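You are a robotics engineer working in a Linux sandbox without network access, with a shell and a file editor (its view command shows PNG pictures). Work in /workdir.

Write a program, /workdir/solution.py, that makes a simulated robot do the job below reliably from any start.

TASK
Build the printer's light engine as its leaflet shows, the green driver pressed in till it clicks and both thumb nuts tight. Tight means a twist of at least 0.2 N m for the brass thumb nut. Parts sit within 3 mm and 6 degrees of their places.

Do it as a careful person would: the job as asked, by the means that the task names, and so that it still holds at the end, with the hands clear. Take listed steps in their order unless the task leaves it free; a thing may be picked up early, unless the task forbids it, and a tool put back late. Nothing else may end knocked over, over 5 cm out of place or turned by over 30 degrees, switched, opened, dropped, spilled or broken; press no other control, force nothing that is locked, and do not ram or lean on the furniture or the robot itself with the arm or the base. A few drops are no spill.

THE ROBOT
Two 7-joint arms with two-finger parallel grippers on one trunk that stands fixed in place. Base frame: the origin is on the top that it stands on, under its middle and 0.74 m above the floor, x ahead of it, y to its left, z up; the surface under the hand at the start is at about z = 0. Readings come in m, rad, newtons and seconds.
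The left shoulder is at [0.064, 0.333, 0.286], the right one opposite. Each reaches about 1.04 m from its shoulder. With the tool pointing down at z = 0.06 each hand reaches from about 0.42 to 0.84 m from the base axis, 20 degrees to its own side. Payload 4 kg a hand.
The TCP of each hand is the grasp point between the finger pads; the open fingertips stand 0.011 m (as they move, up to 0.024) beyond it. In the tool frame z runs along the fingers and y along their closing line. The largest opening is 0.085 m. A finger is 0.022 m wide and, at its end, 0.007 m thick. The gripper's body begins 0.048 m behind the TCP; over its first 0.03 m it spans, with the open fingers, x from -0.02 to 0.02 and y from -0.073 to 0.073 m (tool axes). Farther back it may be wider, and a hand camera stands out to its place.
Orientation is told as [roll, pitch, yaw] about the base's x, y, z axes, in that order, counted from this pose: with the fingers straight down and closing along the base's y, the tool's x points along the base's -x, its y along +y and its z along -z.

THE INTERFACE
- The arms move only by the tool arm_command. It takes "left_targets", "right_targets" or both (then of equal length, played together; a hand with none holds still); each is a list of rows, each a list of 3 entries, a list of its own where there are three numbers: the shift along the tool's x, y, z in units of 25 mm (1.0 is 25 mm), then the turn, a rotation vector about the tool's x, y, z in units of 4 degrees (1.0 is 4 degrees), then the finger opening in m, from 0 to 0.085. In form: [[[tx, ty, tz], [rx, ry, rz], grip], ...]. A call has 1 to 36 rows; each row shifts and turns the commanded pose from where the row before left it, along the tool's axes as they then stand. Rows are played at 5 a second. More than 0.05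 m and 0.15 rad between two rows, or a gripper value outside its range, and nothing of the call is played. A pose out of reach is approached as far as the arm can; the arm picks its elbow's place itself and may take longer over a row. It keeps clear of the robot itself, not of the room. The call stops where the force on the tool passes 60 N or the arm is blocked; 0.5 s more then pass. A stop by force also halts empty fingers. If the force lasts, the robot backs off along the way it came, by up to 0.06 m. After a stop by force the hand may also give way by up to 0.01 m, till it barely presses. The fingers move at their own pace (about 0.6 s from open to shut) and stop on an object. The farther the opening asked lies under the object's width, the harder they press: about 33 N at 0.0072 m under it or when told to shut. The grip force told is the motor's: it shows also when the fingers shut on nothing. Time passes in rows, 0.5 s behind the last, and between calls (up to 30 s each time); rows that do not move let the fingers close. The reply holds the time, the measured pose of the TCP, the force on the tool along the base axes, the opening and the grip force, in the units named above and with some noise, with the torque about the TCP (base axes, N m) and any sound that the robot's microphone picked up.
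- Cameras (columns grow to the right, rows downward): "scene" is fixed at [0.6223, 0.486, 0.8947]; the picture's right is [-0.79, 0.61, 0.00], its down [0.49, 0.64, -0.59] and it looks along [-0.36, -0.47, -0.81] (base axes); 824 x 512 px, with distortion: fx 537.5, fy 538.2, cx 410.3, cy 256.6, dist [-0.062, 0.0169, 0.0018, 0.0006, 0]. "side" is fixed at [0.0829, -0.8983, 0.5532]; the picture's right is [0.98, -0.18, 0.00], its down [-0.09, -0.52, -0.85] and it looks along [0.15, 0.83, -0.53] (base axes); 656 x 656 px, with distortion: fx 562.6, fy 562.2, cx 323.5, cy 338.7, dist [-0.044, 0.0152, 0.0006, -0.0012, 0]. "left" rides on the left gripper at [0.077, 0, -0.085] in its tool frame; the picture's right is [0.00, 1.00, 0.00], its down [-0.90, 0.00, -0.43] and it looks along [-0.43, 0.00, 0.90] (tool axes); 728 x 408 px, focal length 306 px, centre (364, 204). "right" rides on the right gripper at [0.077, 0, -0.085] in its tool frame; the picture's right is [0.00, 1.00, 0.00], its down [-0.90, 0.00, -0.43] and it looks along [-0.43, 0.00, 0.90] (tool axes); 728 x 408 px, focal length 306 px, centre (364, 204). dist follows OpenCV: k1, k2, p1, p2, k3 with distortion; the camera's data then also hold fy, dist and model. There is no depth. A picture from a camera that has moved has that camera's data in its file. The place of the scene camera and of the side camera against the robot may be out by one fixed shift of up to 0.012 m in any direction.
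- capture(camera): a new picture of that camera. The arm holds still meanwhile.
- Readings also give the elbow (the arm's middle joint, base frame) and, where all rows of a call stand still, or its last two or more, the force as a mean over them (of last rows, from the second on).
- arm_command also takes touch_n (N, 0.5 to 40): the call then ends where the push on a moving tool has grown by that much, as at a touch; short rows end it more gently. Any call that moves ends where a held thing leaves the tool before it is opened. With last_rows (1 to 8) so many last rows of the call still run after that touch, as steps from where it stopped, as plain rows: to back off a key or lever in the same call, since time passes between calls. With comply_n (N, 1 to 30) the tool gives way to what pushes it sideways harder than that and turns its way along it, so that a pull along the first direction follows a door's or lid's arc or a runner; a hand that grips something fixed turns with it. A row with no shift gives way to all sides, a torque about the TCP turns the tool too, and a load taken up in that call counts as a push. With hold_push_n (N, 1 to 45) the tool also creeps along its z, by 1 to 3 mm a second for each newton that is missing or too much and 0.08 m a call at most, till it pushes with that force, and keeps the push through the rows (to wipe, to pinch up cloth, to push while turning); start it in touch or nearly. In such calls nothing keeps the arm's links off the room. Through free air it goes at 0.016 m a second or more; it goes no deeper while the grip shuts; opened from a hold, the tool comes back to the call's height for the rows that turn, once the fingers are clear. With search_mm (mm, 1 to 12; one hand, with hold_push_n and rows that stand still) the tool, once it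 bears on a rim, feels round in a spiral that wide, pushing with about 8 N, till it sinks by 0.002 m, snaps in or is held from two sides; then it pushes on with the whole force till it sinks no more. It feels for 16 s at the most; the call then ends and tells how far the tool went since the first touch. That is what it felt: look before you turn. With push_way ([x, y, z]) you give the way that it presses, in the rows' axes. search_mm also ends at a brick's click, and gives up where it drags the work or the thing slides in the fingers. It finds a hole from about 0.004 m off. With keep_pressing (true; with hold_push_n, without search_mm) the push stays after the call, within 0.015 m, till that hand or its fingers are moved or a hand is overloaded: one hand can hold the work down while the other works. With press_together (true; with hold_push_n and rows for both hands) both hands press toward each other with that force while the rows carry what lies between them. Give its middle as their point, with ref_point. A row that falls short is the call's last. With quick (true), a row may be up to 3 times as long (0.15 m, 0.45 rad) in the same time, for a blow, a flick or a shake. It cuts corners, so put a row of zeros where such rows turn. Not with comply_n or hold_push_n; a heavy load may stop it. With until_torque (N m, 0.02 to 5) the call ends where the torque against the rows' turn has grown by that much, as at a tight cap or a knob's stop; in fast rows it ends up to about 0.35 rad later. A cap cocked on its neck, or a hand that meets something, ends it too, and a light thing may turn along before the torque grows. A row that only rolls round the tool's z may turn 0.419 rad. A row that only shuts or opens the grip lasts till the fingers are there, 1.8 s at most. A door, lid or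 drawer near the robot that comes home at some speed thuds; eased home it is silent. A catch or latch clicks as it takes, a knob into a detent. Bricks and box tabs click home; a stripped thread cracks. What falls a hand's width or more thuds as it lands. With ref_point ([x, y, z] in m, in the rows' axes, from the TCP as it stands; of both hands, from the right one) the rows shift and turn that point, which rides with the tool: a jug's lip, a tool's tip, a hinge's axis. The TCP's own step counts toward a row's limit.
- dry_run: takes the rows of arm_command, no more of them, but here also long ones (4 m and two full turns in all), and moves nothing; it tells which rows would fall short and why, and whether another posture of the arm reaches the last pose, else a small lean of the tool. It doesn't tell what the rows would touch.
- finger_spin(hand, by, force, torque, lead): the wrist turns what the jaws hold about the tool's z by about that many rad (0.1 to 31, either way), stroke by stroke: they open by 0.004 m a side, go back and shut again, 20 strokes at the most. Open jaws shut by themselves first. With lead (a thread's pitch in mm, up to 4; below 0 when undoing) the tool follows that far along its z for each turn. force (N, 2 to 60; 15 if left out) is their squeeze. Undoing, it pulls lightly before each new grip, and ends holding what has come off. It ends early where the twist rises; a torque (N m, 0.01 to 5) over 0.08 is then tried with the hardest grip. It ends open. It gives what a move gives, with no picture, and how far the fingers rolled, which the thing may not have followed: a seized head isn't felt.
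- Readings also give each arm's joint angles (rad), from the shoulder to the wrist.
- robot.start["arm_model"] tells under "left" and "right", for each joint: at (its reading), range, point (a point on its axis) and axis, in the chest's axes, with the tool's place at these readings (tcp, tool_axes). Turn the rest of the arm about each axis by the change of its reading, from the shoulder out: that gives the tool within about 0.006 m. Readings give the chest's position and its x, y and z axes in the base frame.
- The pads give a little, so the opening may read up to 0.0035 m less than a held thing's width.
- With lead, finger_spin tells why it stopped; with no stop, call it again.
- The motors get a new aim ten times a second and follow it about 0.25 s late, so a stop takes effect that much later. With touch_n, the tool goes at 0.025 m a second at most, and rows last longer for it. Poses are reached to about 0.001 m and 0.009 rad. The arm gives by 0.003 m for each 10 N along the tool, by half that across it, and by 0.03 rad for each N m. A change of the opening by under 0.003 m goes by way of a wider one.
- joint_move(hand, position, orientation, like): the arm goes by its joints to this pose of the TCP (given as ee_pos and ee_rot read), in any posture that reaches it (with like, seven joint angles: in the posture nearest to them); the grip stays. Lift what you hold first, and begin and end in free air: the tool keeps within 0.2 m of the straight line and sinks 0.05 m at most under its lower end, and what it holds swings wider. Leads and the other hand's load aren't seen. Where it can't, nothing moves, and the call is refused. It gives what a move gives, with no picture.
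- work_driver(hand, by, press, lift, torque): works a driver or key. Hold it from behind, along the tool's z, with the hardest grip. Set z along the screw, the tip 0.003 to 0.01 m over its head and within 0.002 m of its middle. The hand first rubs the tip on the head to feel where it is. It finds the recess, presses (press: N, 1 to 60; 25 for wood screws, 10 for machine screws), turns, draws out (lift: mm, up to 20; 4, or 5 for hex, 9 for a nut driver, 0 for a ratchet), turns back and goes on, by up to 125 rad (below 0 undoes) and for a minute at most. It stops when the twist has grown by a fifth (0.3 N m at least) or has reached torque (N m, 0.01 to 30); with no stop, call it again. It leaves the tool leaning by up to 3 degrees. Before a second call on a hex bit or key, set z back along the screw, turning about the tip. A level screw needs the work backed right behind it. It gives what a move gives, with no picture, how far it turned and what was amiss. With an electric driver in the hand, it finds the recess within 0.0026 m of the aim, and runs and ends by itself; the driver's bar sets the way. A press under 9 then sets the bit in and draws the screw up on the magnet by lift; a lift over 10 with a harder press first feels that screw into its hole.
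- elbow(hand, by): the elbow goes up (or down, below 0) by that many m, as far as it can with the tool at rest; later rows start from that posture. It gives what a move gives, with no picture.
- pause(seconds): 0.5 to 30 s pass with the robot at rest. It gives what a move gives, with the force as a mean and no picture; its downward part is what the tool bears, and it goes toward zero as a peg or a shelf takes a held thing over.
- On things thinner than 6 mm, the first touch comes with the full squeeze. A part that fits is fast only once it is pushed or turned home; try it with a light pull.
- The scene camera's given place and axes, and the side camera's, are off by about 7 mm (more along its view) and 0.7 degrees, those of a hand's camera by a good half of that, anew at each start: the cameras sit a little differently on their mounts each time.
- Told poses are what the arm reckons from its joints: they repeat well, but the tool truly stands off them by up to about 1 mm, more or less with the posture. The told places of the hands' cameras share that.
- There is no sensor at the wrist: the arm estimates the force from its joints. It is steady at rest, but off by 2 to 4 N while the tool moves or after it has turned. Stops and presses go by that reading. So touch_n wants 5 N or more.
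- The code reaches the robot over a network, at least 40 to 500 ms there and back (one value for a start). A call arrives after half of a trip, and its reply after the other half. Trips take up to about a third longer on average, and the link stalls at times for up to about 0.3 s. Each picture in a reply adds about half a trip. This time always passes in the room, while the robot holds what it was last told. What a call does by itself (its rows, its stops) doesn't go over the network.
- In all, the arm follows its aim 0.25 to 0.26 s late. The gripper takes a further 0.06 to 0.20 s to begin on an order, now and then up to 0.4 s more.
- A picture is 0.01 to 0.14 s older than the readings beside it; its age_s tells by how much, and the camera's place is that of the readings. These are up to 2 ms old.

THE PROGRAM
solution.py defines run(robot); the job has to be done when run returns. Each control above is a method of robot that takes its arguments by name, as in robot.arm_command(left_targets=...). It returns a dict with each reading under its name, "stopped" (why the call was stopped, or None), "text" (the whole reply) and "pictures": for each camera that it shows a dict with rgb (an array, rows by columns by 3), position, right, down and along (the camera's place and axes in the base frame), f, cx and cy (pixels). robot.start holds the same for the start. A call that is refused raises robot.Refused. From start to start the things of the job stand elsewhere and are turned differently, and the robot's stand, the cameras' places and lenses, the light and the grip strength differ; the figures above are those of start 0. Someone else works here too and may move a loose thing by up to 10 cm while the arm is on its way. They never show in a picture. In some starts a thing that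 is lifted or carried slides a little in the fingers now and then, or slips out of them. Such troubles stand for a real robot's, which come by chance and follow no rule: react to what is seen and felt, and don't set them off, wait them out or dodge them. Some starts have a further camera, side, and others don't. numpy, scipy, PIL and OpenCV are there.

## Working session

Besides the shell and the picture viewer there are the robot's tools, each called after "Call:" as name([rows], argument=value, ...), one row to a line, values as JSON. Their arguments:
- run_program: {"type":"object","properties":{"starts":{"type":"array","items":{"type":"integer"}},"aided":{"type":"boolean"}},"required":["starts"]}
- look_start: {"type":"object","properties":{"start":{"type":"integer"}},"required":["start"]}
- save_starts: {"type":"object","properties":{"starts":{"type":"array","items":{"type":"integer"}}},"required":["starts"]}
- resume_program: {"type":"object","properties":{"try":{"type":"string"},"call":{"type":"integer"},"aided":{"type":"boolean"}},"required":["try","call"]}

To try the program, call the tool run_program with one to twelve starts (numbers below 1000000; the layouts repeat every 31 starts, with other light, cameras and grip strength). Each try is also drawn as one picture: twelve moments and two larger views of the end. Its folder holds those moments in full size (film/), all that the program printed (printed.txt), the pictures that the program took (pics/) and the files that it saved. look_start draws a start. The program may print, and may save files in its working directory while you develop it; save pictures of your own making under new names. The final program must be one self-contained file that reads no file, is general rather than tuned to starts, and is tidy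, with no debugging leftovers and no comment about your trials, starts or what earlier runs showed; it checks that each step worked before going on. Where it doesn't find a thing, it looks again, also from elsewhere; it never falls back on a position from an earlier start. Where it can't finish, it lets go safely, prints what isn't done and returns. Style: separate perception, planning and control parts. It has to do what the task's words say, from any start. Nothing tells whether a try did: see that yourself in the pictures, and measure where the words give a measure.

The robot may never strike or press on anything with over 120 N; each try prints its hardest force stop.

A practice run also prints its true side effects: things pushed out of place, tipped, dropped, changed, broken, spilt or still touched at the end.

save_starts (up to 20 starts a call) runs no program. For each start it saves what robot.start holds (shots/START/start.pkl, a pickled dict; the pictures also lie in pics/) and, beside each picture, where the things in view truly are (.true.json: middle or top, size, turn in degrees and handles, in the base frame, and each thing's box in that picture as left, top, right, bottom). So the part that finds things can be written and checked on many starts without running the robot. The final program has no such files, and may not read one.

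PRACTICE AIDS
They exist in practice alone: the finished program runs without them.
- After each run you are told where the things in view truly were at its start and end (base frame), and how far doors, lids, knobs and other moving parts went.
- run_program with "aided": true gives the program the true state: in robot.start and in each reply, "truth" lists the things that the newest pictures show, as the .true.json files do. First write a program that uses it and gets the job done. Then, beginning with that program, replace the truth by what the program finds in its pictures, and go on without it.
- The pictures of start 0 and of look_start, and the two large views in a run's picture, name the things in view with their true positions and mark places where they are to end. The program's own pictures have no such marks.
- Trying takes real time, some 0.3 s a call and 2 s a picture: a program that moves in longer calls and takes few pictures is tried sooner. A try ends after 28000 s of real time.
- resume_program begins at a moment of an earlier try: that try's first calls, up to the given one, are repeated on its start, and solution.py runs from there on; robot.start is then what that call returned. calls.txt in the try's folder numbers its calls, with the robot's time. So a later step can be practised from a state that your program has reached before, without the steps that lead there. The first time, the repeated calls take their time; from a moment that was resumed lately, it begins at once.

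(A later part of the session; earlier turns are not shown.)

```bash
cd /workdir && cat src/20_fit.py src/22_table.py src/24_find.py
```

```text
# =============================================================================
# PERCEPTION
# =============================================================================

MOUNT = twist((0.077, 0, -0.085), (0, -25.47 * DEG, 0)) @ pose(yaw=90 * DEG)


class Camera:
    """A hand camera. Its error is how it truly sits against the nominal mount."""

    def __init__(self, start, hand):
        self.hand = hand
        self.error = np.eye(4)
        self.offset = start["pictures"][hand]["position"] - (told_tool(start, hand) @ MOUNT)[:3, 3]


class View:
    """One picture of a hand camera."""

    def __init__(self, camera, picture, width):
        self.camera = camera
        self.rgb = picture["rgb"]
        self.image = cv2.GaussianBlur(self.rgb.astype(np.float32), (0, 0), 0.6)
        self.size = np.array(self.rgb.shape[1::-1])
        self.focal = picture["f"]
        self.centre = np.array([picture["cx"], picture["cy"]]) - 0.5
        axes = np.transpose([picture["right"], picture["down"], picture["along"]])
        self.told = twist(picture["position"] - camera.offset, turn_of(axes))
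        self.tool = self.told @ inverse(MOUNT)
        self.fingers = finger_shape(width)

    @property
    def pose(self):
        return self.told @ self.camera.error

    def beside_fingers(self):
        mask = np.ones(self.rgb.shape[:2], np.uint8)
        for box in self.fingers.boxes:
            corners = apply(inverse(self.pose) @ self.tool, list(itertools.product(*box.T)))
            cv2.fillConvexPoly(mask, cv2.convexHull(np.int32(self.pixels(corners))), 0)
        return cv2.erode(mask, np.ones((9, 9))) > 0

    def table(self):
        return bare_table(self.image, self.beside_fingers)

    def table_shade(self):
        shown = self.table if self.table.any() else self.beside_fingers
        return np.median(shade(self.image[shown][::7]), axis=0)

    def pixels(self, points):
        """Where points, given in the camera's axes, lie in the picture."""
        return points[..., :2] / np.maximum(points[..., 2:], MM) * self.focal + self.centre

    def shows(self, mask, points):
        """Which points, given in the base frame, lie on the marked pixels."""
        pixels = np.round(self.pixels(apply(inverse(self.pose), points))).astype(int)
        inside = np.clip(pixels, 0, self.size - 1)
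        return mask[inside[..., 1], inside[..., 0]] & (inside == pixels).all(axis=-1)

    def overlooks(self, points):
        """Which points it shows steeply from above."""
        steep = np.linalg.norm(points - self.pose[:3, 3], axis=-1) < 1.55 * self.pose[2, 3]
        return steep & self.shows(self.beside_fingers, points)

    def sample(self, pixels):
        pixels = pixels.astype(np.float32)
        return cv2.remap(self.image, pixels[..., 0], pixels[..., 1], cv2.INTER_LINEAR,
                         borderMode=cv2.BORDER_REPLICATE)


class Trace:
    """The edges of one thing as one view should show them, and the picture's edges near them."""

    def __init__(self, view, shape, place, hiders, reach):
        seen = inverse(view.pose) @ place
        eye = inverse(seen)[:3, 3]
        points, tangents = shape.edges(eye)
        free = ~shape.hides(points, eye, -0.15 * MM)
        pixels = view.pixels(apply(seen, points))
        shown = free & (pixels > 4).all(axis=1) & (pixels < view.size - 5).all(axis=1)
        shown &= apply(seen, points)[:, 2] > 0.02
        for other, where in hiders + ([] if shape is PADS else [(view.fingers, view.tool)]):
            into = inverse(where) @ place
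            shown[shown] = ~other.hides(apply(into, points[shown]), apply(into, eye), 1.2 * MM)
        self.share = shown.sum() / max(free.sum(), 1)
        self.points, self.pixels = points[shown], pixels[shown]
        ahead = view.pixels(apply(seen, self.points + tangents[shown] * shape.spacing * MM))
        along = unit(ahead - self.pixels)
        self.length = np.minimum(np.linalg.norm(ahead - self.pixels, axis=1) / 3, 1)
        self.across = along[:, ::-1] * (-1, 1)
        self.offset, self.strength = self._nearest_edges(view, along, reach)
        placed = apply(seen, self.points)
        slope = np.c_[self.across, -(self.across * placed[:, :2]).sum(axis=1) / placed[:, 2]]
        slope = slope * view.focal / placed[:, 2:] @ view.pose[:3, :3].T
        self.gradient = (slope[:, :, None] * np.c_[self.points, np.ones(len(slope))][:, None]).reshape(-1, 12)

    def _nearest_edges(self, view, along, reach):
        if not len(along):
            return np.zeros(0), np.zeros(0)
        steps = np.arange(-reach - 1, reach + 1.01, 0.5)
        line = self.pixels[:, None] + steps[:, None] * self.across[:, None]
        profile = sum(view.sample(line + k * along[:, None]) for k in (-1, 0, 1)) / 3
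        contrast, steps = np.sqrt(((profile[:, 2:] - profile[:, :-2]) ** 2).mean(axis=2)), steps[2:-2]
        before, here, after = contrast[:, :-2], contrast[:, 1:-1], contrast[:, 2:]
        merit = (here >= before) * (here > after) * here / (here + 8) * np.exp(-(steps / reach) ** 2)
        best = np.arange(len(merit)), merit.argmax(axis=1)
        found = merit[best] > 0
        fine = 0.25 * (before - after)[best] / np.minimum((before - 2 * here + after)[best], -1e-6)
        return np.where(found, steps[best[1]] + fine, 0), found * np.clip((here[best] - 1.5) / 6, 0, 1)

    def support(self):
        """The length of edge that the picture confirms."""
        return (self.length * self.strength * np.exp(-(self.offset / 1.0) ** 2)).sum()


def align(sights_at, spread, reaches):
    """Finds the parameters at which the things' edges lie on the pictures' edges.

    sights_at(parameters) lists (view, shape, place, hiders). Each parameter is expected to be
    zero, give or take its spread. The reaches tell how many pixels to search in each round.
    """
    spread = np.array(spread, float)
    scaled = np.zeros(len(spread))
    for reach in reaches:
        sights = sights_at(scaled * spread)
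        traces = [Trace(*sight, reach) for sight in sights]
        nudged = [sights_at((scaled + 1e-5 * step) * spread) for step in np.eye(len(spread))]
        slopes = np.vstack([
            trace.gradient @ np.array([(other[i][2] - sight[2])[:3].ravel() for other in nudged]).T
            for i, (trace, sight) in enumerate(zip(traces, sights))]) * 1e5
        offsets = np.concatenate([trace.offset for trace in traces])
        trust = np.concatenate([4 * trace.length * trace.strength for trace in traces])
        change = np.zeros(len(spread))
        for _ in range(5):
            weights = trust / (1 + ((offsets - slopes @ change) / (0.25 * reach)) ** 2) ** 2
            change = np.linalg.solve(slopes.T @ (slopes * weights[:, None]) + np.eye(len(spread)),
                                     slopes.T @ (weights * offsets) - scaled)
        scaled += change
    return scaled * spread


def agreement(sights):
    """Which share of the edges that should show does show."""
    traces = [Trace(*sight, 2) for sight in sights]
    return sum(trace.support() for trace in traces) / (sum(trace.length.sum() for trace in traces) + 2)


def fit(view, shape, place, spread, hiders=(), reaches=(4, 3, 2, 1.5)):
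    """The pose near the given one that suits the picture best, and how well it does.

    The spread tells how far it may be off along and about its own axes.
    """
    def sights_at(change):
        return [(view, shape, place @ twist(change[:3], change[3:]), list(hiders))]

    sights = sights_at(align(sights_at, spread, reaches))
    return sights[0][2], agreement(sights)


def shade(colours):
    """The brightness, and red and blue against green, all on a log scale."""
    red, green, blue = np.moveaxis(np.log(colours + 8), -1, 0)
    return np.stack([green, red - green, blue - green], axis=-1)


def bare_table(image, usable):
    """Which pixels show the table: the largest plain grey patch, and those like it."""
    logs = np.log(cv2.GaussianBlur(image, (0, 0), 1.2) + 20)
    slope = np.hypot(cv2.Sobel(logs, -1, 1, 0), cv2.Sobel(logs, -1, 0, 1)).max(axis=2) / 8
    plain = cv2.morphologyEx(np.uint8(usable & (slope < 0.012)), cv2.MORPH_OPEN, np.ones((5, 5)))
    _, labels, measures, _ = cv2.connectedComponentsWithStats(plain, connectivity=4)
    areas = measures[:, cv2.CC_STAT_AREA]
    shades = {label: np.median(shade(image[labels == label][::5]), axis=0)
              for label in np.argsort(-areas) if label and areas[label] > 300}
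    greys = [seen for seen in list(shades.values())[:3] if np.abs(seen[1:]).max() < 0.09]
    return np.isin(labels, [label for label, seen in shades.items()
                            if greys and np.linalg.norm((seen - greys[0]) / (0.35, 0.025, 0.025)) < 1])


class Terrain:
    """Where the room is known to be free.

    A line of sight that ends on bare table is free. Elsewhere something as tall as the leaflet's
    stand may be, and beyond the outline of all that is known to be free, a wall.
    """

    CELL = 0.01
    CORNER = np.array([-0.5, -1.3])
    CELLS = (190, 260)
    LEVELS = np.arange(0, 0.29, 0.02)
    TALLEST = 0.30

    def __init__(self, free_points):
        self.grid = np.stack(np.indices(self.CELLS), axis=-1) * self.CELL + self.CORNER
        self.height = np.full(self.CELLS, self.TALLEST)
        self.free_points = np.array(free_points)[:, :2]
        self.outlines = self.walls = None
        self.settle([])

    def add(self, view):
        for level in self.LEVELS:
            shown = view.shows(view.table, np.dstack([self.grid, np.full(self.CELLS, level)]))
            self.height[shown] = np.minimum(self.height[shown], level)

    def settle(self, solids):
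        """Works out the walls, and the outlines of what the known solids don't account for."""
        self.walls = ConvexHull(np.vstack([self.free_points, self.grid[self.height == 0]])).equations
        ground = np.c_[self.grid.reshape(-1, 2), np.full(self.height.size, 5 * MM)]
        unknown = self.height > 0
        for shape, place in solids:
            unknown &= shape.distance(apply(inverse(place), ground)).reshape(self.CELLS) > 0.025
        unknown = ndimage.binary_opening(unknown, np.ones((5, 5)), border_value=1)
        taller = [unknown & (self.height > level) for level in self.LEVELS]
        self.outlines = np.array([ndimage.distance_transform_edt(~cells)
                                  - ndimage.distance_transform_edt(cells) for cells in taller]) * self.CELL

    def _cells(self, points):
        cells = np.round((points[:, :2] - self.CORNER) / self.CELL).astype(int)
        return tuple(np.clip(cells, 0, np.array(self.CELLS) - 1).T)

    def height_at(self, points):
        return self.height[self._cells(points)]

    def surrounds(self, shape, place):
        """Whether a fair part of the ground round a thing was seen to be bare table."""
        outline = shape.points * (1, 1, 0)
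        return (self.height_at(apply(place, outline + 0.022 * unit(outline))) == 0).mean() > 0.15

    def distance(self, points):
        """How far each point is from all unknown things on the table."""
        beside = self.outlines[(slice(None),) + self._cells(points)]
        return prism_distance(beside, points[:, 2] - self.LEVELS[:, None] - 0.02).min(axis=0)

    def wall_distance(self, points):
        return -(points[:, :2] @ self.walls[:, :2].T + self.walls[:, 2]).max(axis=1)


def edge_field(image, blur):
    """Each pixel's edge as a vector, up to 1 long, at twice the angle of its normal."""
    logs = np.log(cv2.GaussianBlur(image, (0, 0), blur) + 20)
    right, down = cv2.Sobel(logs, -1, 1, 0) / 8, cv2.Sobel(logs, -1, 0, 1) / 8
    field = doubled(np.stack([right, down], axis=-1)).mean(axis=2)
    return field / (np.linalg.norm(field, axis=2, keepdims=True) + 0.03 ** 2)


def doubled(vectors):
    x, y = vectors[..., 0], vectors[..., 1]
    return np.stack([x * x - y * y, 2 * x * y], axis=-1)


def best_shifts(view, shape, place, shifts, count, hiders=()):
    """The shifts, in the base frame, that bring the shape's edges best onto the picture's."""
    trace = Trace(view, shape, place, list(hiders), 1)
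    points = apply(inverse(view.pose), apply(place, trace.points[::2]) + shifts[:, None])
    pixels = np.clip(np.round(view.pixels(points)).astype(int), 0, view.size - 1)
    found = edge_field(view.image, 0.8)[pixels[..., 1], pixels[..., 0]]
    merit = (found * doubled(trace.across[::2])).sum(axis=(1, 2))
    return shifts[np.argsort(-merit)[:count]]


def find_pads(view):
    """Sets the camera's place on the hand by where the open fingers show in its picture."""
    fits = [fit(view, PADS, twist(shift) @ view.tool, [MM, MM, MM, 0, 0, 0])
            for shift in best_shifts(view, PADS, view.tool, lattice(*[np.arange(-13, 14) * MM] * 3), 8)]
    seeming, _ = max(fits, key=lambda found: found[1])
    view.camera.error = inverse(MOUNT) @ inverse(seeming) @ view.pose


def colour_match(view, kind, place, hiders=()):
    """From 0 to 1: how well the colour at this place suits the kind, as far as it shows."""
    spots = apply(place, kind.spots)
    spots = spots[view.shows(view.beside_fingers, spots)]
    for shape, where in hiders:
        spots = spots[~shape.hides(apply(inverse(where), spots), (inverse(where) @ view.pose)[:3, 3], 2 * MM)]
    if len(spots) < 3:
        return 1.0
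    colours = view.sample(view.pixels(apply(inverse(view.pose), spots))[None])[0]
    seen = np.median(shade(colours), axis=0) - view.table_shade
    return np.exp(-(((seen - np.clip(seen, *kind.colour)) / (0.2, 0.06, 0.06)) ** 2).sum())


@functools.lru_cache(maxsize=None)
def top_patterns(kind):
    """The cell size, and for each turn the edge field of the kind's top face."""
    shape = kind.shape
    cell = 1.5 * MM if shape.radius < 0.07 else 2.5 * MM
    top = (shape.points[:, 2] > kind.top - 1.2 * MM) & (np.abs(shape.tangents[:, 2]) < 0.5)
    half = int(np.linalg.norm(shape.points[top, :2], axis=1).max() / cell) + 2
    patterns = []
    for yaw in np.linspace(0, np.pi, 1 if kind.round else int(1.2 * half), endpoint=False):
        pattern = np.zeros((2 * half + 1, 2 * half + 1, 2), np.float32)
        cells = np.round(apply(pose(yaw=yaw), shape.points[top])[:, :2] / cell).astype(int) + half
        normals = apply(pose(yaw=yaw + np.pi / 2), shape.tangents[top])
        np.add.at(pattern, tuple(cells.T), doubled(normals[:, 1::-1]) / top.sum())
        patterns.append((yaw, pattern))
    return cell, half, patterns


def likely_places(view, kind, low, high, count, hiders):
    """Poses between the two corners at which the picture shows something like the kind's top."""
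    cell, half, patterns = top_patterns(kind)
    grid = np.moveaxis(np.indices(np.int32((high - low) / cell) + 2 * half + 1), 0, -1)
    grid = np.dstack([low + (grid - half) * cell, np.full(grid.shape[:2], kind.top)])
    field = edge_field(view.sample(view.pixels(apply(inverse(view.pose), grid))), 0.8)
    field *= view.shows(view.beside_fingers, grid)[..., None]
    merit, turn = -1, 0
    for yaw, pattern in patterns:
        match = cv2.matchTemplate(field, pattern, cv2.TM_CCORR)
        merit, turn = np.maximum(merit, match), np.where(match > merit, yaw, turn)
    peaks = np.argwhere((merit == ndimage.maximum_filter(merit, 7)) & (merit > 0.12))
    peaks = sorted(map(tuple, peaks), key=merit.__getitem__, reverse=True)[:40 * count]
    places = [pose(*(low + np.multiply(peak, cell)), 0, turn[peak]) for peak in peaks]
    return itertools.islice((place for place in places if colour_match(view, kind, place, hiders) > 0.3), count)


def on_table(kind, spread=3 * MM):
    """How far the pose of a thing that stands on the table may be off."""
    return [spread, spread, 0.3 * MM, 0, 0, 0 if kind.round else spread / 0.05]


class Sighting:
    """Something in one picture that may be a thing of this kind, standing on the table."""

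    def __init__(self, view, kind, guess, hiders):
        self.view, self.kind = view, kind
        place, agreed = max((fit(view, kind.shape, guess @ pose(yaw=turn), on_table(kind), hiders)
                             for turn in ((0, np.pi) if kind is SINK else (0,))), key=lambda found: found[1])
        shown = min(Trace(view, kind.shape, place, list(hiders), 1).share / 0.7, 1)
        self.sureness = agreed * shown * colour_match(view, kind, place, hiders)
        self.top = inverse(view.pose) @ raised(place, kind.top)
        self.place = self.place_if((0, 0, 0))

    def place_if(self, turn):
        """Where it stands if the camera is turned about the fingers by this much."""
        camera = self.view.tool @ twist(turn=turn) @ MOUNT @ self.view.camera.error
        top = camera @ self.top
        ray = top[:3, 3] - camera[:3, 3]
        x, y, _ = camera[:3, 3] + ray * (self.kind.top - camera[2, 3]) / ray[2]
        return pose(x, y, 0, heading(top))


def sightings_in(view, kind, low, high, hiders=()):
    """What the picture shows of this kind between the two corners, the surest first."""
    guesses = likely_places(view, kind, low, high, len(kind.seats) + 4, hiders)
    kept = []
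    for sighting in sorted((Sighting(view, kind, guess, hiders) for guess in guesses),
                           key=lambda sighting: -sighting.sureness):
        if sighting.sureness > 0.3 and not overlaps(kind, sighting.place,
                                                    [(kind.shape, other.place) for other in kept]):
            kept.append(sighting)
    return kept


def overlaps(kind, place, solids):
    """Whether, seen from above, a thing there would reach into the bounds of one of the solids."""
    points = apply(place, kind.shape.points * 0.7)
    for shape, where in solids:
        reach = np.abs(shape.points[shape.points[:, 2] < 0.02, :2]).max(axis=0)
        if (np.abs(apply(inverse(where), points)[:, :2]) < reach).all(axis=1).any():
            return True
    return False


def aim_cameras(cameras, groups):
    """Turns the cameras about the fingers so that the sightings in each group fall together."""
    def scatter(turns):
        turn = dict(zip(cameras, turns.reshape(-1, 3)))
        places = [np.array([one.place_if(turn[one.view.camera])[:2, 3] for one in group]) for group in groups]
        return np.concatenate([turns / 0.01] + [(xy - xy.mean(axis=0)).ravel() / (0.7 * MM) for xy in places])

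    turns = least_squares(scatter, np.zeros(3 * len(cameras)), loss="soft_l1", x_scale=0.01).x
    for camera, turn in zip(cameras, turns.reshape(-1, 3)):
        camera.error = inverse(MOUNT) @ twist(turn=turn) @ MOUNT @ camera.error
```

```bash
cd /workdir && cat src/26_scene.py src/28_track.py src/30_chain.py
```

```text
@dataclasses.dataclass(eq=False)
class Thing:
    kind: Kind
    place: np.ndarray
    seat: np.ndarray = None    # its pose on the heat sink, once it sits there


class Scene:
    """The things of the job, where they were last seen, and the terrain round them."""

    def __init__(self, start):
        free = [(x, y, 0) for x in (-0.2, 0.1) for y in (-0.395, 0.395)]
        free += [picture["position"] for picture in start["pictures"].values()]
        free += [start[hand + point] for hand in HANDS for point in ("_ee_pos", "_elbow")]
        self.terrain = Terrain(free)
        self.things = []
        self.vacant = []

    @property
    def sink(self):
        return self.of(SINK)[0]

    @property
    def seated(self):
        return [thing for thing in self.things if thing.seat is not None]

    def of(self, kind):
        return [thing for thing in self.things if thing.kind is kind]

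    def lacking(self, kind):
        return max(len(kind.seats), 1) - len(self.of(kind))

    def solids(self, *left_out):
        return [(thing.kind.shape, thing.place) for thing in self.things if thing not in left_out]

    def settle(self):
        self.terrain.settle(self.solids() + [(ROBOT_FEET, np.eye(4))])

    def lose(self, thing):
        self.things.remove(thing)
        self.vacant.append(thing)

    def move_sink(self, place):
        self.sink.place = place
        for thing in self.things:
            if thing.seat is not None:
                thing.place = place @ thing.seat


class Survey:
    """Gathers the things that the scene lacks from pictures taken high over the table."""

    def __init__(self, scene):
        self.scene = scene
        self.kinds = sorted(filter(scene.lacking, (SINK,) + STEPS), key=lambda kind: -kind.shape.radius)
        self.views, self.sightings = [], []

    def add(self, view):
        terrain = self.scene.terrain
        terrain.add(view)
        self.scene.settle()
        cells = np.c_[terrain.grid.reshape(-1, 2), np.zeros(terrain.height.size)]
        cells = cells[view.overlooks(cells) & view.shows(view.table, cells), :2]
        if len(cells) > 80:
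            self.views.append(view)
            for kind in self.kinds:
                self.sightings += sightings_in(view, kind, cells.min(axis=0), cells.max(axis=0))

    def calibrate(self, open_views):
        """Finds how the cameras sit, given a view of each with its fingers fully open."""
        self._aim([view.camera for view in open_views])
        for view in open_views:
            find_pads(view)
        self._aim([view.camera for view in open_views])

    def _aim(self, cameras):
        aim_cameras(cameras, [group for _, group in self.groups(0.02)])
        for sighting in self.sightings:
            sighting.place = sighting.place_if((0, 0, 0))

    def groups(self, within=0.006):
        """The things found, each with its sightings."""
        found, solids = [], self.scene.solids()
        for kind in self.kinds:
            alike = [one for one in self.sightings if one.kind is kind]
            groups = [sorted((other for other in alike if distance(other.place, one.place) < within),
                             key=lambda other: -other.sureness) for one in alike]
            wanted = len(found) + self.scene.lacking(kind)
            for group in sorted(groups, key=self.weight, reverse=True):
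                place = group[0].place
                if (len(found) < wanted and self.weight(group) > 0.06 and not overlaps(kind, place, solids)
                        and self.scene.terrain.surrounds(kind.shape, place)):
                    found.append((Thing(kind, place), group))
                    solids.append((kind.shape, place))
        return found

    def is_sure(self):
        """Whether all that is lacking has been seen well."""
        sure = [group for _, group in self.groups() if self.weight(group) > 0.15]
        return len(sure) == sum(map(self.scene.lacking, self.kinds))

    def conclude(self):
        self.scene.things += [thing for thing, _ in self.groups()]
        self.scene.settle()

    def weight(self, group):
        """The evidence of these sightings, less that of the pictures that lack one."""
        middle = raised(group[0].place, group[0].kind.top)[:3, 3]
        missed = {view for view in self.views if view.overlooks(middle)} - {one.view for one in group}
        disproved = [gone for gone in self.scene.vacant
                     if gone.kind is group[0].kind and distance(gone.place, group[0].place) < 0.01]
        return (sum(one.sureness ** 4 for one in group) - 0.035 * len(missed)) / (1 + 2 * len(disproved))


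def best_fit(fits):
    return max(fits, key=lambda found: found[1])


def find_near(view, kind, place, hiders, within):
    """The best pose for an upright thing that may be a little off, and how well it suits the picture."""
    steps = np.linspace(-within, within, 13)
    shifts = best_shifts(view, kind.shape, place, lattice(steps, steps, [0]), 2, hiders)
    return best_fit(fit(view, kind.shape, twist(shift) @ place, on_table(kind, within / 2), hiders)
                    for shift in [(0, 0, 0), *shifts])


def find_again(view, scene, thing, load=()):
    """Where a thing stands on the table now, or None. Someone may have moved it."""
    kind, others = thing.kind, scene.solids(thing)
    hiders = others + list(load)
    place, agreed = find_near(view, kind, thing.place, hiders, 6 * MM)
    sureness = agreed * (1 if kind is SINK else colour_match(view, kind, place, hiders))
    if sureness < 0.7:
        loose = scene.solids(thing, *scene.seated)
        for other in sightings_in(view, kind, place[:2, 3] - 0.12, place[:2, 3] + 0.12, hiders):
            if other.sureness > sureness + 0.1 and not overlaps(kind, other.place, loose):
                place, sureness = other.place, other.sureness
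    return place if sureness > 0.3 else None


def find_held(view, kind, held):
    """The pose, in the tool frame, of the part between the fingers. It may have slid or swung."""
    def fit_from(guess):
        def sights_at(change):
            return [(view, kind.shape, view.tool @ twist(change[:3], change[3:]) @ guess, [])]

        sights = sights_at(align(sights_at, (MM, 0.5 * MM, MM, 0.003, 0.01, 0.003), (4, 3, 2, 1.5)))
        return inverse(view.tool) @ sights[0][2], agreement(sights)

    best, agreed = fit_from(held)
    if agreed < 0.7:
        slides = lattice(np.arange(-12, 13), [0], np.arange(-4, 13)) * MM @ view.tool[:3, :3].T
        guesses = []
        for swing in np.array([0, 3, -3, 7, -7, 12, -12, 20, -20]) * DEG:
            swung = view.tool @ twist(turn=(0, swing, 0)) @ held
            guesses.append(inverse(view.tool) @ twist(best_shifts(view, kind.shape, swung, slides, 1)[0]) @ swung)
        best, agreed = best_fit([(best, agreed + 0.05), *map(fit_from, guesses)])
    return best


def is_seated(view, scene, thing, goal):
    """Whether the picture shows the thing at its goal."""
    spread = [2 * MM] * 3 + [0.03, 0.03, 0 if thing.kind.round else 0.03]
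    place, agreed = fit(view, thing.kind.shape, goal, spread, scene.solids(thing))
    middle = pose(z=thing.kind.top / 2)
    return agreed > 0.3 and distance(place @ middle, goal @ middle) < 2.5 * MM and angle_between(place, goal) < 4 * DEG

# =============================================================================
# PLANNING
# =============================================================================

class Chain:
    """One arm's kinematics. Postures have the elbow up and the third joint at zero."""

    SPARE = np.transpose([(0.1, 0.05, 0, 0.18, 0.1, 0.05, 0.15),
                          (-0.1, -0.05, 0, -0.04, -0.1, -0.05, -0.15)])

    def __init__(self, start, hand):
        model = start["arm_model"][hand]
        chest = twist(start["chest position"])
        chest[:3, :3] = np.transpose(start["chest axes"])
        self.limits = model["range"] + self.SPARE
        self.points = apply(chest, model["point"])
        self.axes = unit(np.array(model["axis"]) @ chest[:3, :3].T)
        tool = twist(model["tcp"])
        tool[:3, :3] = Rotation.from_matrix(np.transpose(model["tool_axes"])).as_matrix()
        upright = self.links(-np.array(model["at"]))
        self.points = np.array([apply(link, point) for link, point in zip(upright, self.points)])
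        self.axes = np.array([link[:3, :3] @ axis for link, axis in zip(upright, self.axes)])
        self.rest = upright[-1] @ chest @ tool
        self.shoulder = np.r_[self.points[0, :2], self.points[1, 2]]
        self.elbow = self.points[3]
        self.wrist = np.r_[self.points[4, :2], self.points[5, 2]]

    def links(self, joints):
        """How each link has moved from where it is with all joints at zero."""
        frames = [np.eye(4)]
        for point, axis, angle in zip(self.points, self.axes, joints):
            step = twist(turn=axis * angle)
            step[:3, 3] = point - step[:3, :3] @ point
            frames.append(frames[-1] @ step)
        return frames[1:]

    def tool(self, joints):
        return self.links(joints)[-1] @ self.rest

    def posture(self, tool):
        """The joint angles that reach the pose with room to spare, or None."""
        x, y, z = apply(tool @ inverse(self.rest), self.wrist) - self.shoulder
        sideways = self.wrist[1] - self.shoulder[1]
        upper, fore = self.elbow[2] - self.shoulder[2], self.wrist[2] - self.elbow[2]
        out = np.sqrt(max(x * x + y * y - sideways ** 2, 0))
        cosine = (out ** 2 + z ** 2 - upper ** 2 - fore ** 2) / (2 * upper * fore)
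        if abs(cosine) > 1 or out < 0.05:
            return None
        bend = np.arccos(cosine)
        lean = np.arctan2(out, z) - np.arctan2(fore * np.sin(bend), upper + fore * cosine)
        swing = np.arctan2(y, x) - np.arctan2(sideways, out)
        rest = inverse(pose(yaw=swing) @ twist(turn=(0, lean + bend, 0))) @ tool @ inverse(self.rest)
        angles = [swing, lean, 0, bend, np.arctan2(rest[1, 2], rest[0, 2]),
                  np.arccos(np.clip(rest[2, 2], -1, 1)), np.arctan2(rest[2, 1], -rest[2, 0])]
        joints = wrap(angles * np.sign(self.axes.sum(axis=1)))
        inside = (joints > self.limits[:, 0]) & (joints < self.limits[:, 1])
        return joints if inside.all() else None

    def limbs(self, joints):
        """Balls that fill the arm from its foot to the elbow, and from there to the wrist."""
        links = self.links(joints)
        elbow, wrist = apply(links[2], self.elbow), apply(links[4], self.wrist)
        foot = self.shoulder * (1, 1, 0)
        inner = [beads(foot, self.shoulder, 0.052), beads(foot + (0, 0, 0.22), self.shoulder, 0.07),
                 beads(self.shoulder, elbow, 0.06)]
        return np.vstack(inner), np.vstack([np.r_[elbow, 0.07], beads(elbow, wrist, 0.052)])
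```

```bash
cd /workdir && cat src/32_room.py src/34_plan.py
```

```text
LIFT = 0.115         # how high a part is lifted before it is carried
NEAR = 0.04          # how far over a part the hand has a last look
PICK_SLACK = 0.011   # how much wider than a part the fingers come down
LEAVE_SLACK = 0.006  # and how much wider they leave it


@functools.lru_cache(maxsize=None)
def hand_balls(opening):
    """Balls, in the tool frame, that fill the two fingers' ends, and the rest of the hand."""
    tip, half = fingertip(opening), opening / 2
    fingers = []
    body = [beads((0, 0, -0.1), (0, 0, -0.27), 0.047), [(-0.04, 0, -0.11, 0.028), (0, 0, -0.31, 0.07)],
            beads((0.08, -0.012, -0.1), (0.08, 0.012, -0.1), 0.026),
            beads((0.055, -0.025, -0.16), (0.055, 0.025, -0.16), 0.03)]
    for side in (-1, 1):
        pad, back = side * (half + 0.0037), side * (half + 0.009)
        fingers += [beads((-0.0075, pad, tip - up), (0.0075, pad, tip - up), 0.0037)[::2]
                    for up in (0.0035, 0.012, 0.024)]
        fingers.append(beads((0, back, tip - 0.01), (0, back, tip - 0.04), 0.007))
        body.append(beads((0, side * (half + 0.016), tip - 0.054), (0, side * 0.05, -0.085), 0.018))
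    return np.vstack(fingers), np.vstack(body)


class Room:
    """All that one arm has to keep clear of."""

    POLE = beads((0, 0, 0.11), (-0.26, 0, 1.1), 0.026)

    def __init__(self, chain, terrain, solids, other_arm):
        self.chain, self.terrain, self.solids = chain, terrain, solids
        self.robot = np.vstack([self.POLE, other_arm])

    def gap_to_things(self, balls):
        gap = 0.05
        for shape, place in self.solids:
            local = apply(inverse(place), balls[:, :3])
            if (np.linalg.norm(local, axis=1) - balls[:, 3]).min() < shape.radius + gap:
                gap = min(gap, (shape.distance(local) - balls[:, 3]).min())
        return gap

    def gaps(self, joints, opening, load=None):
        """How near the arm, less its fingers' ends, is to known things and to unknown ones."""
        inner, forearm = self.chain.limbs(joints)
        body = hand_balls(opening)[1]
        hand = moved_balls(self.chain.tool(joints), body if load is None else np.vstack([body, load]))
        balls = np.vstack([hand, forearm])
        centres, radii = balls[:, :3], balls[:, 3]
        known = min(ball_gap(hand, inner), ball_gap(balls, self.robot), self.gap_to_things(hand),
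                    (np.minimum(ROBOT_FEET.distance(centres), centres[:, 2]) - radii).min(),
                    (self.terrain.wall_distance(centres) - radii).min() + 0.01)
        return known, (self.terrain.distance(centres) - radii).min()

    def above(self, tool):
        """The pose from which the hand comes down to this one: straight over it, if it reaches there."""
        inward = unit((self.chain.shoulder - tool[:3, 3]) * (1, 1, 0))
        for back in (0, 0.02, 0.04, 0.06):
            above = twist(back * inward) @ raised(tool, LIFT)
            if self.chain.posture(twist(-0.005 * inward) @ above) is not None:
                return above
        return raised(tool, LIFT)

    def strain(self, tool, opening, from_above=True):
        """How tight it is for the hand at this pose: 0 in the open, inf if it can't be there."""
        if self.chain.posture(tool) is None:
            return np.inf
        way = [tool, raised(tool, NEAR), self.above(tool)] if from_above else [tool]
        postures = [self.chain.posture(step) for step in way]
        if any(joints is None for joints in postures):
            return np.inf
        fingers = moved_balls(tool, hand_balls(opening)[0])
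        fingers = self.gap_to_things(np.vstack([fingers + (0, 0, up, 0) for up in (0, 0.01, 0.02)]))
        known, unknown = np.min([self.gaps(joints, opening) for joints in postures], axis=0)
        if fingers < -0.5 * MM or known < 3 * MM or unknown < -0.06:
            return np.inf
        spare = np.abs(np.array(postures)[:, :, None] - self.chain.limits).min()
        lacks = (4 - fingers / MM) / 2, (0.03 - known) / 0.007, (0.02 - unknown) / 0.012, (0.15 - spare) / 0.12
        return (np.maximum(lacks, 0) ** 2).sum()

    def route(self, start, goal, opening, load=None):
        """The postures to go by, or None where no way is clear."""
        fingers = hand_balls(opening)[0]
        load = fingers if load is None else np.vstack([fingers, load])
        ends = [self.gaps(joints, opening, load) for joints in (start, goal)]
        wanted = np.minimum(np.min(ends, axis=0) - 0.004, (0.03, 0.02))
        ways = [[start] + first + last[::-1] + [goal]
                for first in self._ways_out(start) for last in self._ways_out(goal)]
        allowed = np.array([0.7 * max(wanted[0], 0.005), 0.03])
        best, least_lack = None, 1
        for way in sorted(ways, key=lambda way: np.abs(np.diff(way, axis=0)).sum() + len(way)):
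            lack = 0
            for joints in np.vstack([joint_steps(*leg, 0.07) for leg in zip(way, way[1:])]):
                lack = max(lack, *((wanted - self.gaps(joints, opening, load)) / allowed))
                if lack >= least_lack:
                    break
            if lack < 0.1:
                return way[1:]
            if lack < least_lack:
                best, least_lack = way[1:], lack
        return best

    def _ways_out(self, joints):
        """Ways from a posture up into free air."""
        tool = self.chain.tool(joints)
        inward = unit((self.chain.shoulder - tool[:3, 3]) * (1, 1, 0))
        upright = np.r_[joints[0], 0.1, 0, 1.3, 0, 1.6, joints[6]]
        ways = [[], [upright]]
        for back in (0, 0.1, -0.1):
            above = self.chain.posture(twist(back * inward) @ raised(tool, max(0.34 - tool[2, 3], 0.05)))
            if above is not None:
                ways += [[above], [above, upright]]
        return ways


def ball_gap(these, those):
    return (distance_matrix(these[:, :3], those[:, :3]) - these[:, 3:] - those[:, 3]).min()


def joint_steps(start, end, step):
    """Postures evenly spread after the start up to the end. The last joint counts for less."""
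    span = np.abs((end - start) * (1, 1, 1, 1, 0.6, 0.6, 0.2)).max()
    return np.linspace(start, end, int(span / step) + 2)[1:]


LOOKOUTS = [(-50, 0.42, 0), (-20, 0.42, 30), (30, 0.38, 30), (35, 0.28, 0), (85, 0.28, 15)]
FURTHER_LOOKOUTS = [(120, 0.3, 20), (85, 0.45, 20), (55, 0.5, 25), (10, 0.55, 30), (-22, 0.64, 30),
                    (-50, 0.6, 25), (-10, 0.3, 0)]


def lookouts(chain, table):
    """Postures from which the camera overlooks the table.

    Each entry gives the bearing away from the other arm, the distance and the outward lean.
    """
    for bearing, distance, lean in table:
        foot = pose(*chain.shoulder[:2], 0, bearing * DEG * np.sign(chain.shoulder[1]))
        joints = chain.posture(foot @ pose(distance, 0, 0.36, np.pi) @ leaning(lean * DEG))
        if joints is not None:
            yield joints


def leaning(angle):
    """The tool pointing down, then leant so that its fingers point toward the camera's side."""
    return twist(turn=(0, angle, 0)) @ TOOL_DOWN


def parking(joints):
    """The posture in which an arm is out of the other's way."""
    return np.r_[0.25, 0, 0, 0.45, 0, 1.5, np.clip(joints[6], -1.5, 1.5)]


def arm_balls(chain, joints):
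    return np.vstack(chain.limbs(joints) + (moved_balls(chain.tool(joints), np.vstack(hand_balls(0.085))),))


@dataclasses.dataclass(eq=False)
class Grip:
    frame: np.ndarray    # the tool's pose in the part's frame
    width: float
    lean: float
    cost: float


@dataclasses.dataclass
class Stance:
    """How a hand stands to a thing, or to the place that the thing goes to."""

    cost: float
    turn: np.ndarray = None    # from that pose to the pose that the thing has in the grip
    opening: float = None


@dataclasses.dataclass
class Transfer:
    """One hand takes a thing to a goal."""

    cost: float
    hand: str = None
    thing: Thing = None
    grip: Grip = None
    taking: Stance = None
    putting: Stance = None
    goal: np.ndarray = None
    to_seat: bool = False


def cheaper(*options):
    return min(options, key=lambda option: option.cost)


@functools.lru_cache(maxsize=None)
def grips(kind):
    """The grips on this kind of part, the plainest first."""
    found = []
    for rank, (turn, width, tip, offset) in enumerate(kind.holds):
        for lean in np.array([0, 12, -12, 24, -24, 34, -34, 44]) * DEG:
            ends = pose(offset * MM, 0, tip * MM + 0.011 * abs(np.sin(lean)), turn * DEG)
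            found.append(Grip(ends @ leaning(lean) @ pose(z=-fingertip(width * MM)), width * MM, lean,
                              1.5 * (rank > 0) + (lean / 0.2) ** 2 * (1.4 if lean < 0 else 1)))
    return sorted(found, key=lambda grip: grip.cost)


def alike_turns(kind):
    count = 18 if kind.round else 2
    return [pose(yaw=2 * np.pi * i / count) for i in range(count)]


def free_stroke(room, tool):
    """How far the hand can screw a nut on from this pose in one stroke, and how tight that is."""
    stroke, strain = 0, 0
    for angle in np.arange(0.4, 2.9, 0.4):
        here = room.strain(tool @ pose(yaw=angle), 0.04, from_above=False)
        if here > (8 if stroke > 0.6 else 30):
            break
        stroke, strain = angle - 0.2, max(strain, here)
    return stroke, strain / 2 + (2.6 / stroke if stroke > 0.5 else np.inf)


def wrist_cost(room, tool):
    joints = room.chain.posture(tool)
    return 0.5 if joints is None else 0.05 * joints[6] ** 2


def taking_stance(room, kind, grip, place):
    """The best way to take a thing. If need be the fingers come down askew and turn it as they shut."""
    best = Stance(np.inf)
    between = pose(apply(grip.frame, (0, 0, fingertip(grip.width)))[0])
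    for skew in np.array([0, 20, -20, 38, -38] if grip.width < 0.04 and not kind.round else [0]) * DEG:
        opening = round((grip.width + 0.022 * abs(np.sin(skew))) / np.cos(skew) + PICK_SLACK, 4)
        for alike in alike_turns(kind):
            turn = alike @ between @ pose(yaw=skew) @ inverse(between)
            tool, cost = place @ turn @ grip.frame, 25 * abs(skew)
            if skew and room.gap_to_things(moved_balls(place @ turn, outline_balls(kind))) < 2 * MM:
                cost += 25
            if cost < best.cost:
                cost += room.strain(tool, opening)
                best = cheaper(best, Stance(cost + wrist_cost(room, tool), turn, opening))
    return best


def putting_stance(room, kind, grip, place, screwing):
    best, opening = Stance(np.inf), grip.width + LEAVE_SLACK
    for turn in alike_turns(kind):
        tool = place @ turn @ grip.frame
        cost = room.strain(tool, opening)
        if screwing and cost < best.cost:
            cost += free_stroke(room, tool)[1]
        best = cheaper(best, Stance(cost + wrist_cost(room, tool @ pose(yaw=1.3 * screwing)), turn, opening))
    return best


def outline_balls(kind):
    return np.pad(kind.shape.points[::9], ((0, 0), (0, 1)))


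class Planner:
    """Chooses the hand, the grip and the turns for the next step, given each hand's room."""

    DETOUR = 6

    def __init__(self, scene, rooms, busy_hand, setbacks):
        self.scene, self.rooms, self.busy_hand, self.setbacks = scene, rooms, busy_hand, setbacks
        self.known = {}

    def _once(self, method, hand, thing, grip, place, *more):
        key = method, hand, thing, grip, place.tobytes()
            self.known[key] = method(self.rooms(hand, thing), thing.kind, grip, place, *more)

    def transfer(self, thing, source, goal, to_seat, limit):
        """The best transfer, or one of infinite cost where none costs less than the limit."""
        best = Transfer(np.inf)
        screwing = to_seat and thing.kind is NUT
        for grip, hand in itertools.product(grips(thing.kind), HANDS):
            cost = grip.cost * (1 if to_seat else 0.5) + 0.5 * (hand != self.busy_hand)
            cost += 3 * self.setbacks[thing, hand, grip] ** 2
            if cost >= limit or (screwing and grip.lean):
                continue
            taking = self._once(taking_stance, hand, thing, grip, source)
            if cost + taking.cost < limit:
                putting = self._once(putting_stance, hand, thing, grip, goal, screwing)
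                if cost + taking.cost + putting.cost < limit:
                    limit = cost + taking.cost + putting.cost
                    best = Transfer(limit, hand, thing, grip, taking, putting, goal, to_seat)
        return best

    def toward(self, things, goal):
        """The next transfer that brings one of the things to the goal, if need be by way of the table."""
        best = Transfer(np.inf)
        for thing in things:
            best = cheaper(best, self.transfer(thing, thing.place, goal, True, best.cost))
        limit = best.cost - self.DETOUR
        for thing in things if limit > 1 else ():
            for spot in itertools.islice(self.free_spots(thing), 16 if thing.kind.round else 48):
                second = self.transfer(thing, spot, goal, True, limit)
                first = self.transfer(thing, thing.place, spot, False, max(0, min(limit, 1e3) - second.cost))
                if first.cost + second.cost < limit:
                    best, limit = first, first.cost + second.cost - 0.5
        return best

    def tightening(self, nut):
        """The hand and the stance for screwing on a nut that sits on its stud."""
        stances = {hand: putting_stance(self.rooms(hand, nut), NUT, grips(NUT)[0], nut.place, True)
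                   for hand in HANDS}
        hand = min(HANDS, key=lambda hand: stances[hand].cost + (hand != self.busy_hand))
        return hand, stances[hand]

    def free_spots(self, thing):
        """Poses on bare table with room round them, the handiest first."""
        terrain, others = self.scene.terrain, self.scene.solids(thing)
        middle = (self.scene.sink.place[:2, 3] + thing.place[:2, 3] + (0.8, 0)) / 4
        cells = terrain.grid[::4, ::4][terrain.height[::4, ::4] == 0]
        outline = thing.kind.shape.points[::5] * (1, 1, 0)
        for x, y in cells[np.argsort(np.linalg.norm(cells - middle, axis=1))]:
            for yaw in (0,) if thing.kind.round else np.arange(4) * np.pi / 4:
                ground = apply(pose(x, y, 0, yaw), outline)
                if (terrain.distance(ground).min() > 0.04
                        and all(shape.distance(apply(inverse(place), ground)).min() > 0.025
                                for shape, place in others if distance(place, pose(x, y)) < 0.3)
                        and not overlaps(thing.kind, pose(x, y, 0, yaw), others)):
                    yield pose(x, y, 0, yaw)
```

```bash
cd /workdir && cat dev/ed.py dev/lib.py dev/show.sh dev/pics.py dev/p1.py; ls . ; ls tries 2>/dev/null | tail -20; nproc; free -g
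```

```text
def sub(p,a,b,n=1):
    p=p if p.startswith('/') else '/workdir/src/'+p;s=open(p).read();assert a in s,(p,a);open(p,'w').write(s.replace(a,b,n))
def between(p,a,b,new):
    p='/workdir/src/'+p;s=open(p).read();i=s.index(a);j=s.index(b,i) if b else len(s);open(p,'w').write(s[:i]+new+s[j:])
import glob,pickle,time,sys,os,json
for _f in sorted(glob.glob('/workdir/src/*.py')):exec(compile(open(_f).read(),_f,'exec'))
np.set_printoptions(precision=3,suppress=True,linewidth=200)
def start_of(s):return pickle.load(open(f'/workdir/shots/{s}/start.pkl','rb'))
def draw(sights,sc=2,crop=False,label=''):
    v=sights[0][0]
    im=cv2.resize((255*(v.rgb[...,::-1]/255.)**.65).astype(np.uint8),None,fx=sc,fy=sc,interpolation=cv2.INTER_CUBIC);al=[]
    for k,s in enumerate(sights):
        t=Trace(*s,2);uv=(t.pixels+.5)*sc-.5
        if k==0 or crop!='first':al.append(uv)
        for p,ok in zip(uv,t.strength*np.exp(-t.offset**2)>.4):cv2.circle(im,tuple(np.round(p*16).astype(int)),10,(0,200,0) if ok else (0,0,255),-1,cv2.LINE_AA,4)
    al=np.vstack(al)
    if crop and not len(al):return im[:20,:20]
    if crop:
        lo=np.maximum(al.min(0)-25,0).astype(int);hi=(al.max(0)+25).astype(int);im=im[lo[1]:hi[1],lo[0]:hi[0]].copy()
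    cv2.putText(im,label,(3,14),0,.5,(0,255,255),1)
    return im
def pack(ims,name,W=1900):
    x=y=h=0;pos=[]
    for i in ims:
        if x+i.shape[1]>W and x:x=0;y+=h;h=0
        pos.append((x,y));x+=i.shape[1]+3;h=max(h,i.shape[0]+3)
    S=np.zeros((y+h,max(p[0]+i.shape[1] for p,i in zip(pos,ims)),3),np.uint8)
    for (x,y),i in zip(pos,ims):S[y:y+i.shape[0],x:x+i.shape[1]]=i
    k=min(1,(1.7e6/S[...,0].size)**.5);cv2.imwrite(f'/workdir/v/{name}.png',cv2.resize(S,None,fx=k,fy=k,interpolation=cv2.INTER_AREA))
def six(T):return np.r_[T[:3,3]/MM,turn_of(T)/DEG].round(2)
def xshots(run,s=0):
    st=start_of(s);cams={h:Camera(st,h) for h in HANDS}
    return cams,{t:View(cams[h],p,r[h+'_grip_width']) for t,h,r,p in pickle.load(open(f'/workdir/runs/{run}/shots.pkl','rb'))}
EL=twist(np.array([1.34,1.53,1.23])*MM,np.array([6.3,-.8,-.63])*MM)
ER=twist(np.array([-2.84,1.97,-7.67])*MM,np.array([8.7,-1.01,.25])*MM)
def dimfit(mk,d0,groups,ds=1.5,reaches=(3,2,2,1.5,1.5),first=(5,4,3,2)):
    """groups: list of (views, P, hiders, sigma4); shape dims shared"""
    keys=list(d0);nv=sum(len(g[0]) for g in groups)
    sig=np.array(sum([list(g[3]) for g in groups],[])+[2e-4]*3*nv+[ds]*len(keys));x=np.zeros(len(sig))
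    def build(x):
        sh=mk({k:d0[k]+x[len(x)-len(keys)+i] for i,k in enumerate(keys)});out=[];o=4*len(groups)
        for j,(vs,P,h,_) in enumerate(groups):
            for v in vs:out.append((v,sh,twist(x[o:o+3])@P@pose(*x[4*j:4*j+4]),h));o+=3
        return out
    for n,reach in enumerate(tuple(first)+tuple(reaches)):
        B=build(x);T=[Trace(*b,reach) for b in B];idx=[]
        for b,t in zip(B,T):
            P,_=b[1].edges(inverse(inverse(b[0].pose)@b[2])[:3,3])
            from scipy.spatial import cKDTree
            idx.append((cKDTree(P).query(t.points)[1],len(P)))
        J=[]
        for k in range(len(x)):
            e=x.copy();e[k]+=sig[k]*1e-6;col=[]
            for b,t,(i,m) in zip(build(e),T,idx):
                M=inverse(b[0].pose)@b[2];P,_=b[1].edges(inverse(M)[:3,3])
                col.append(((b[0].pixels(apply(M,P[i]))-t.pixels)*t.across).sum(1)*1e6 if len(P)==m else np.zeros(len(i)))
            J.append(np.concatenate(col)*(n>=len(first) or k<len(x)-len(keys)))
        J=np.array(J).T;d=np.concatenate([t.offset for t in T]);w0=np.concatenate([4*t.length*t.strength for t in T]);dx=x*0
        for it in range(5):
            r=d-J@dx;w=w0/(1+(r/(0.25*reach))**2)**2;H=J.T@(J*w[:,None])+np.eye(len(x));dx=np.linalg.solve(H,J.T@(w*d)-x/sig)
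        x=x+dx*sig
    sd=np.sqrt(np.diag(np.linalg.inv(H)))*sig
    print('agree %.2f'%agreement(build(x)),(x[:4*len(groups)]*1000).round(1),'; '.join('%s %.2f(%.2f)'%(k,d0[k]+x[len(x)-len(keys)+i],sd[len(x)-len(keys)+i]) for i,k in enumerate(keys)))
    return build(x)

KIND={'heat sink':'sink','lamp bar':'bar','lens holder':'holder','domed lens':'lens','cooling fan':'fan','light hood':'hood','driver module':'driver','brass thumb nut':'nut'}
SURV=[0,1,2,3,5,8,9,11,14,15,16,17]
def survey_of(s,first=False,run='016'):
    st,out=pickle.load(open(f'/workdir/runs/{run}_start{s}/survey.pkl','rb'))
    cams={h:Camera(st,h) for h in HANDS};V=[]
    for i,h,w,p in [(-1,h,st[h+'_grip_width'],st['pictures'][h]) for h in HANDS]+out:
        if i<5 or not first:V.append(View(cams[h],p,w));V[-1].tag=h[0]+str(i)
    return st,cams,V
def truth_of(s):
    from layouts import things
    return [(KIND[t['name']],pose(*t['centre'][:2],0,t['yaw']*DEG)) for t in things(s) if t['name'] in KIND]
def bgr(v,sc=1,label=''):
    im=cv2.resize((255*(v.rgb[...,::-1]/255.)**.8).astype(np.uint8),None,fx=sc,fy=sc,interpolation=cv2.INTER_AREA if sc<1 else cv2.INTER_CUBIC);cv2.putText(im,label,(3,14),0,.5,(0,255,255),1);return im
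K=dict(sink=SINK,bar=BAR,holder=HOLDER,lens=LENS,fan=FAN,driver=DRIVER,hood=HOOD,nut=NUT);SHAPES={k:v.shape for k,v in K.items()}
BYNAME={k.name:k for k in K.values()}
class Rec:
    """a logged run: views by call number, with the scene as it was"""
    def __init__(s,run):
        s.dir='/workdir/runs/'+run;s.looks={};s.surveys=[];f=open(s.dir+'/rec.pkl','rb')
        while True:
            try:r=pickle.load(f)
            except EOFError:break
            if r[0]=='start':s.start=r[1]
            elif r[0]=='look':s.looks[r[1]]=r[2:]
            else:s.surveys.append(r[1:])
        s.files=dict(zip(s.looks,sorted((f for f in glob.glob(s.dir+'/pics/*.png') if '/000_' not in f),key=lambda f:int(os.path.basename(f).split('_')[0]))))
    def view(s,n,final=False):
        h,w,p,st,tr=s.looks[n];c=Camera(s.start,h);c.error=(s.surveys[0][2] if final or n<=s.surveys[0][0] else st)['cams'][h][0]
        p=dict(p,rgb=cv2.imread(s.files[n])[...,::-1].copy());v=View(c,p,w);v.n=n;v.truth=tr;v.held=st['held'] and (BYNAME[st['held'][0]],st['held'][1]);return v
    def scene(s,n,settle=True):
        sc=Scene(s.start);sc.things=[Thing(BYNAME[k],P,S) for k,P,S in s.looks[n][3]['things']]
        sc.terrain.height=([x for x in s.surveys if x[0]<=n] or s.surveys[:1])[-1][1].copy()
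        if settle:sc.settle()
        return sc
#!/bin/bash
# show.sh run from to
awk -v a=$2 -v b=$3 '/^[0-9]/{n=$1} n>=a&&n<=b' /workdir/runs/$1/log.txt | grep -v " look \| pause " | sed 's/arm_comma//;s/the force on the tool changed.*/TOUCH/;s/ ([0-9.]*s)$//;s/  */ /g;s/\[ /[/g;s/ \]/]/g' | cut -c1-${4:-130}
from lib import *
ims=[];sc=float(sys.argv[1])
for a in sys.argv[2:]:
    r,ns=a.split(':');R=Rec(r.replace('s','_start'))
    for n in ns.split(','):
        o=n.endswith('o');n=int(n.strip('o'));n=min(k for k in R.looks if k>=n);v=R.view(n)
        if o:
            S=R.scene(n,False);so=S.solids()+([(v.held[0].shape,v.tool@find_held(v,*v.held))] if v.held else [])
            im=draw([(v,a,b,[x for x in so if x[1] is not b]) for a,b in so if distance(b,v.tool)<.35],max(sc,1),label=f'{r}:{n}');ims.append(im if sc>=1 else cv2.resize(im,None,fx=sc,fy=sc,interpolation=cv2.INTER_AREA))
        else:ims.append(bgr(v,sc,f'{r}:{n}'))
pack(ims,'a',1480)
from lib import *
from multiprocessing import Pool
def scene_of(s):
    st=start_of(s);sc=Scene(st);T=sc.terrain
    if s in SURV:T.height=pickle.load(open(f'/workdir/dev/scene{s}.pkl','rb'))[0]
    else:
        for h in HANDS:T.add(View(Camera(st,h),st['pictures'][h],.085))
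        T.height[(T.grid[...,0]>-.09)&(T.grid[...,0]<.45)&(abs(T.grid[...,1])<.7)]=0
    sc.things=[Thing(K[k],P) for k,P in truth_of(s)];sc.settle();return st,sc
def one(s):
    st,sc=scene_of(s);ch={h:Chain(st,h) for h in HANDS};o=dict(zip(HANDS,HANDS[::-1]));park=parking(np.zeros(7));q={h:park for h in HANDS}
    rooms=lambda h,*t:Room(ch[h],sc.terrain,sc.solids(*t),arm_balls(ch[o[h]],park));busy='right';log=[];t0=time.time()
    for kind in STEPS:
        log.append('|'+kind.name.split()[-1][:4])
        for seat in kind.seats:
            for k in range(3):
                tr=Planner(sc,rooms,busy).toward([t for t in sc.of(kind) if t.seat is None],sc.sink.place@seat)
                if tr.hand is None:log.append('FAIL');break
                if busy!=tr.hand:
                    if rooms(busy).route(q[busy],parking(q[busy]),.05) is None:log.append('NOPARK')
                    q[busy]=parking(q[busy])
                h=busy=tr.hand;g=tr.grip
                a,b=[ch[h].posture(rooms(h).above(P@g.frame)) for P in(tr.thing.place@tr.taking.turn,tr.goal@tr.putting.turn)]
                load=moved_balls(inverse(g.frame),np.c_[kind.shape.points[::9],0*kind.shape.points[::9,0]])
                r=[rooms(h).route(q[h],a,.05),rooms(h,tr.thing).route(a,b,g.width,load)];q[h]=b
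                log.append('%s%s%.0f%s%s'%(('' if tr.to_seat else 'S')+'K'*bool(tr.taking.opening>g.width+.012),h[0],tr.cost,'/%d'%round(g.lean/DEG) if g.lean else '',''.join('X' if x is None else '' if len(x)==1 else '*'*(len(x)-1) for x in r)))
                tr.thing.place=tr.goal
                if tr.to_seat:
                    if kind is NUT:log.append('(%.1f)'%free_stroke(rooms(h,tr.thing),tr.goal@tr.putting.turn@g.frame)[0])
                    tr.thing.seat=seat;break
    print(s,' '.join(log),'%.0fs'%(time.time()-t0),flush=True)
if __name__=='__main__':Pool(2).map(one,[int(a) for a in sys.argv[1:]] or range(20),1)
dev
pics
runs
shots
solution.py
src
start0
v
2
               total        used        free      shared  buff/cache   available
Mem:               3           0           3           0           0           3
Swap:              0           0           0
```

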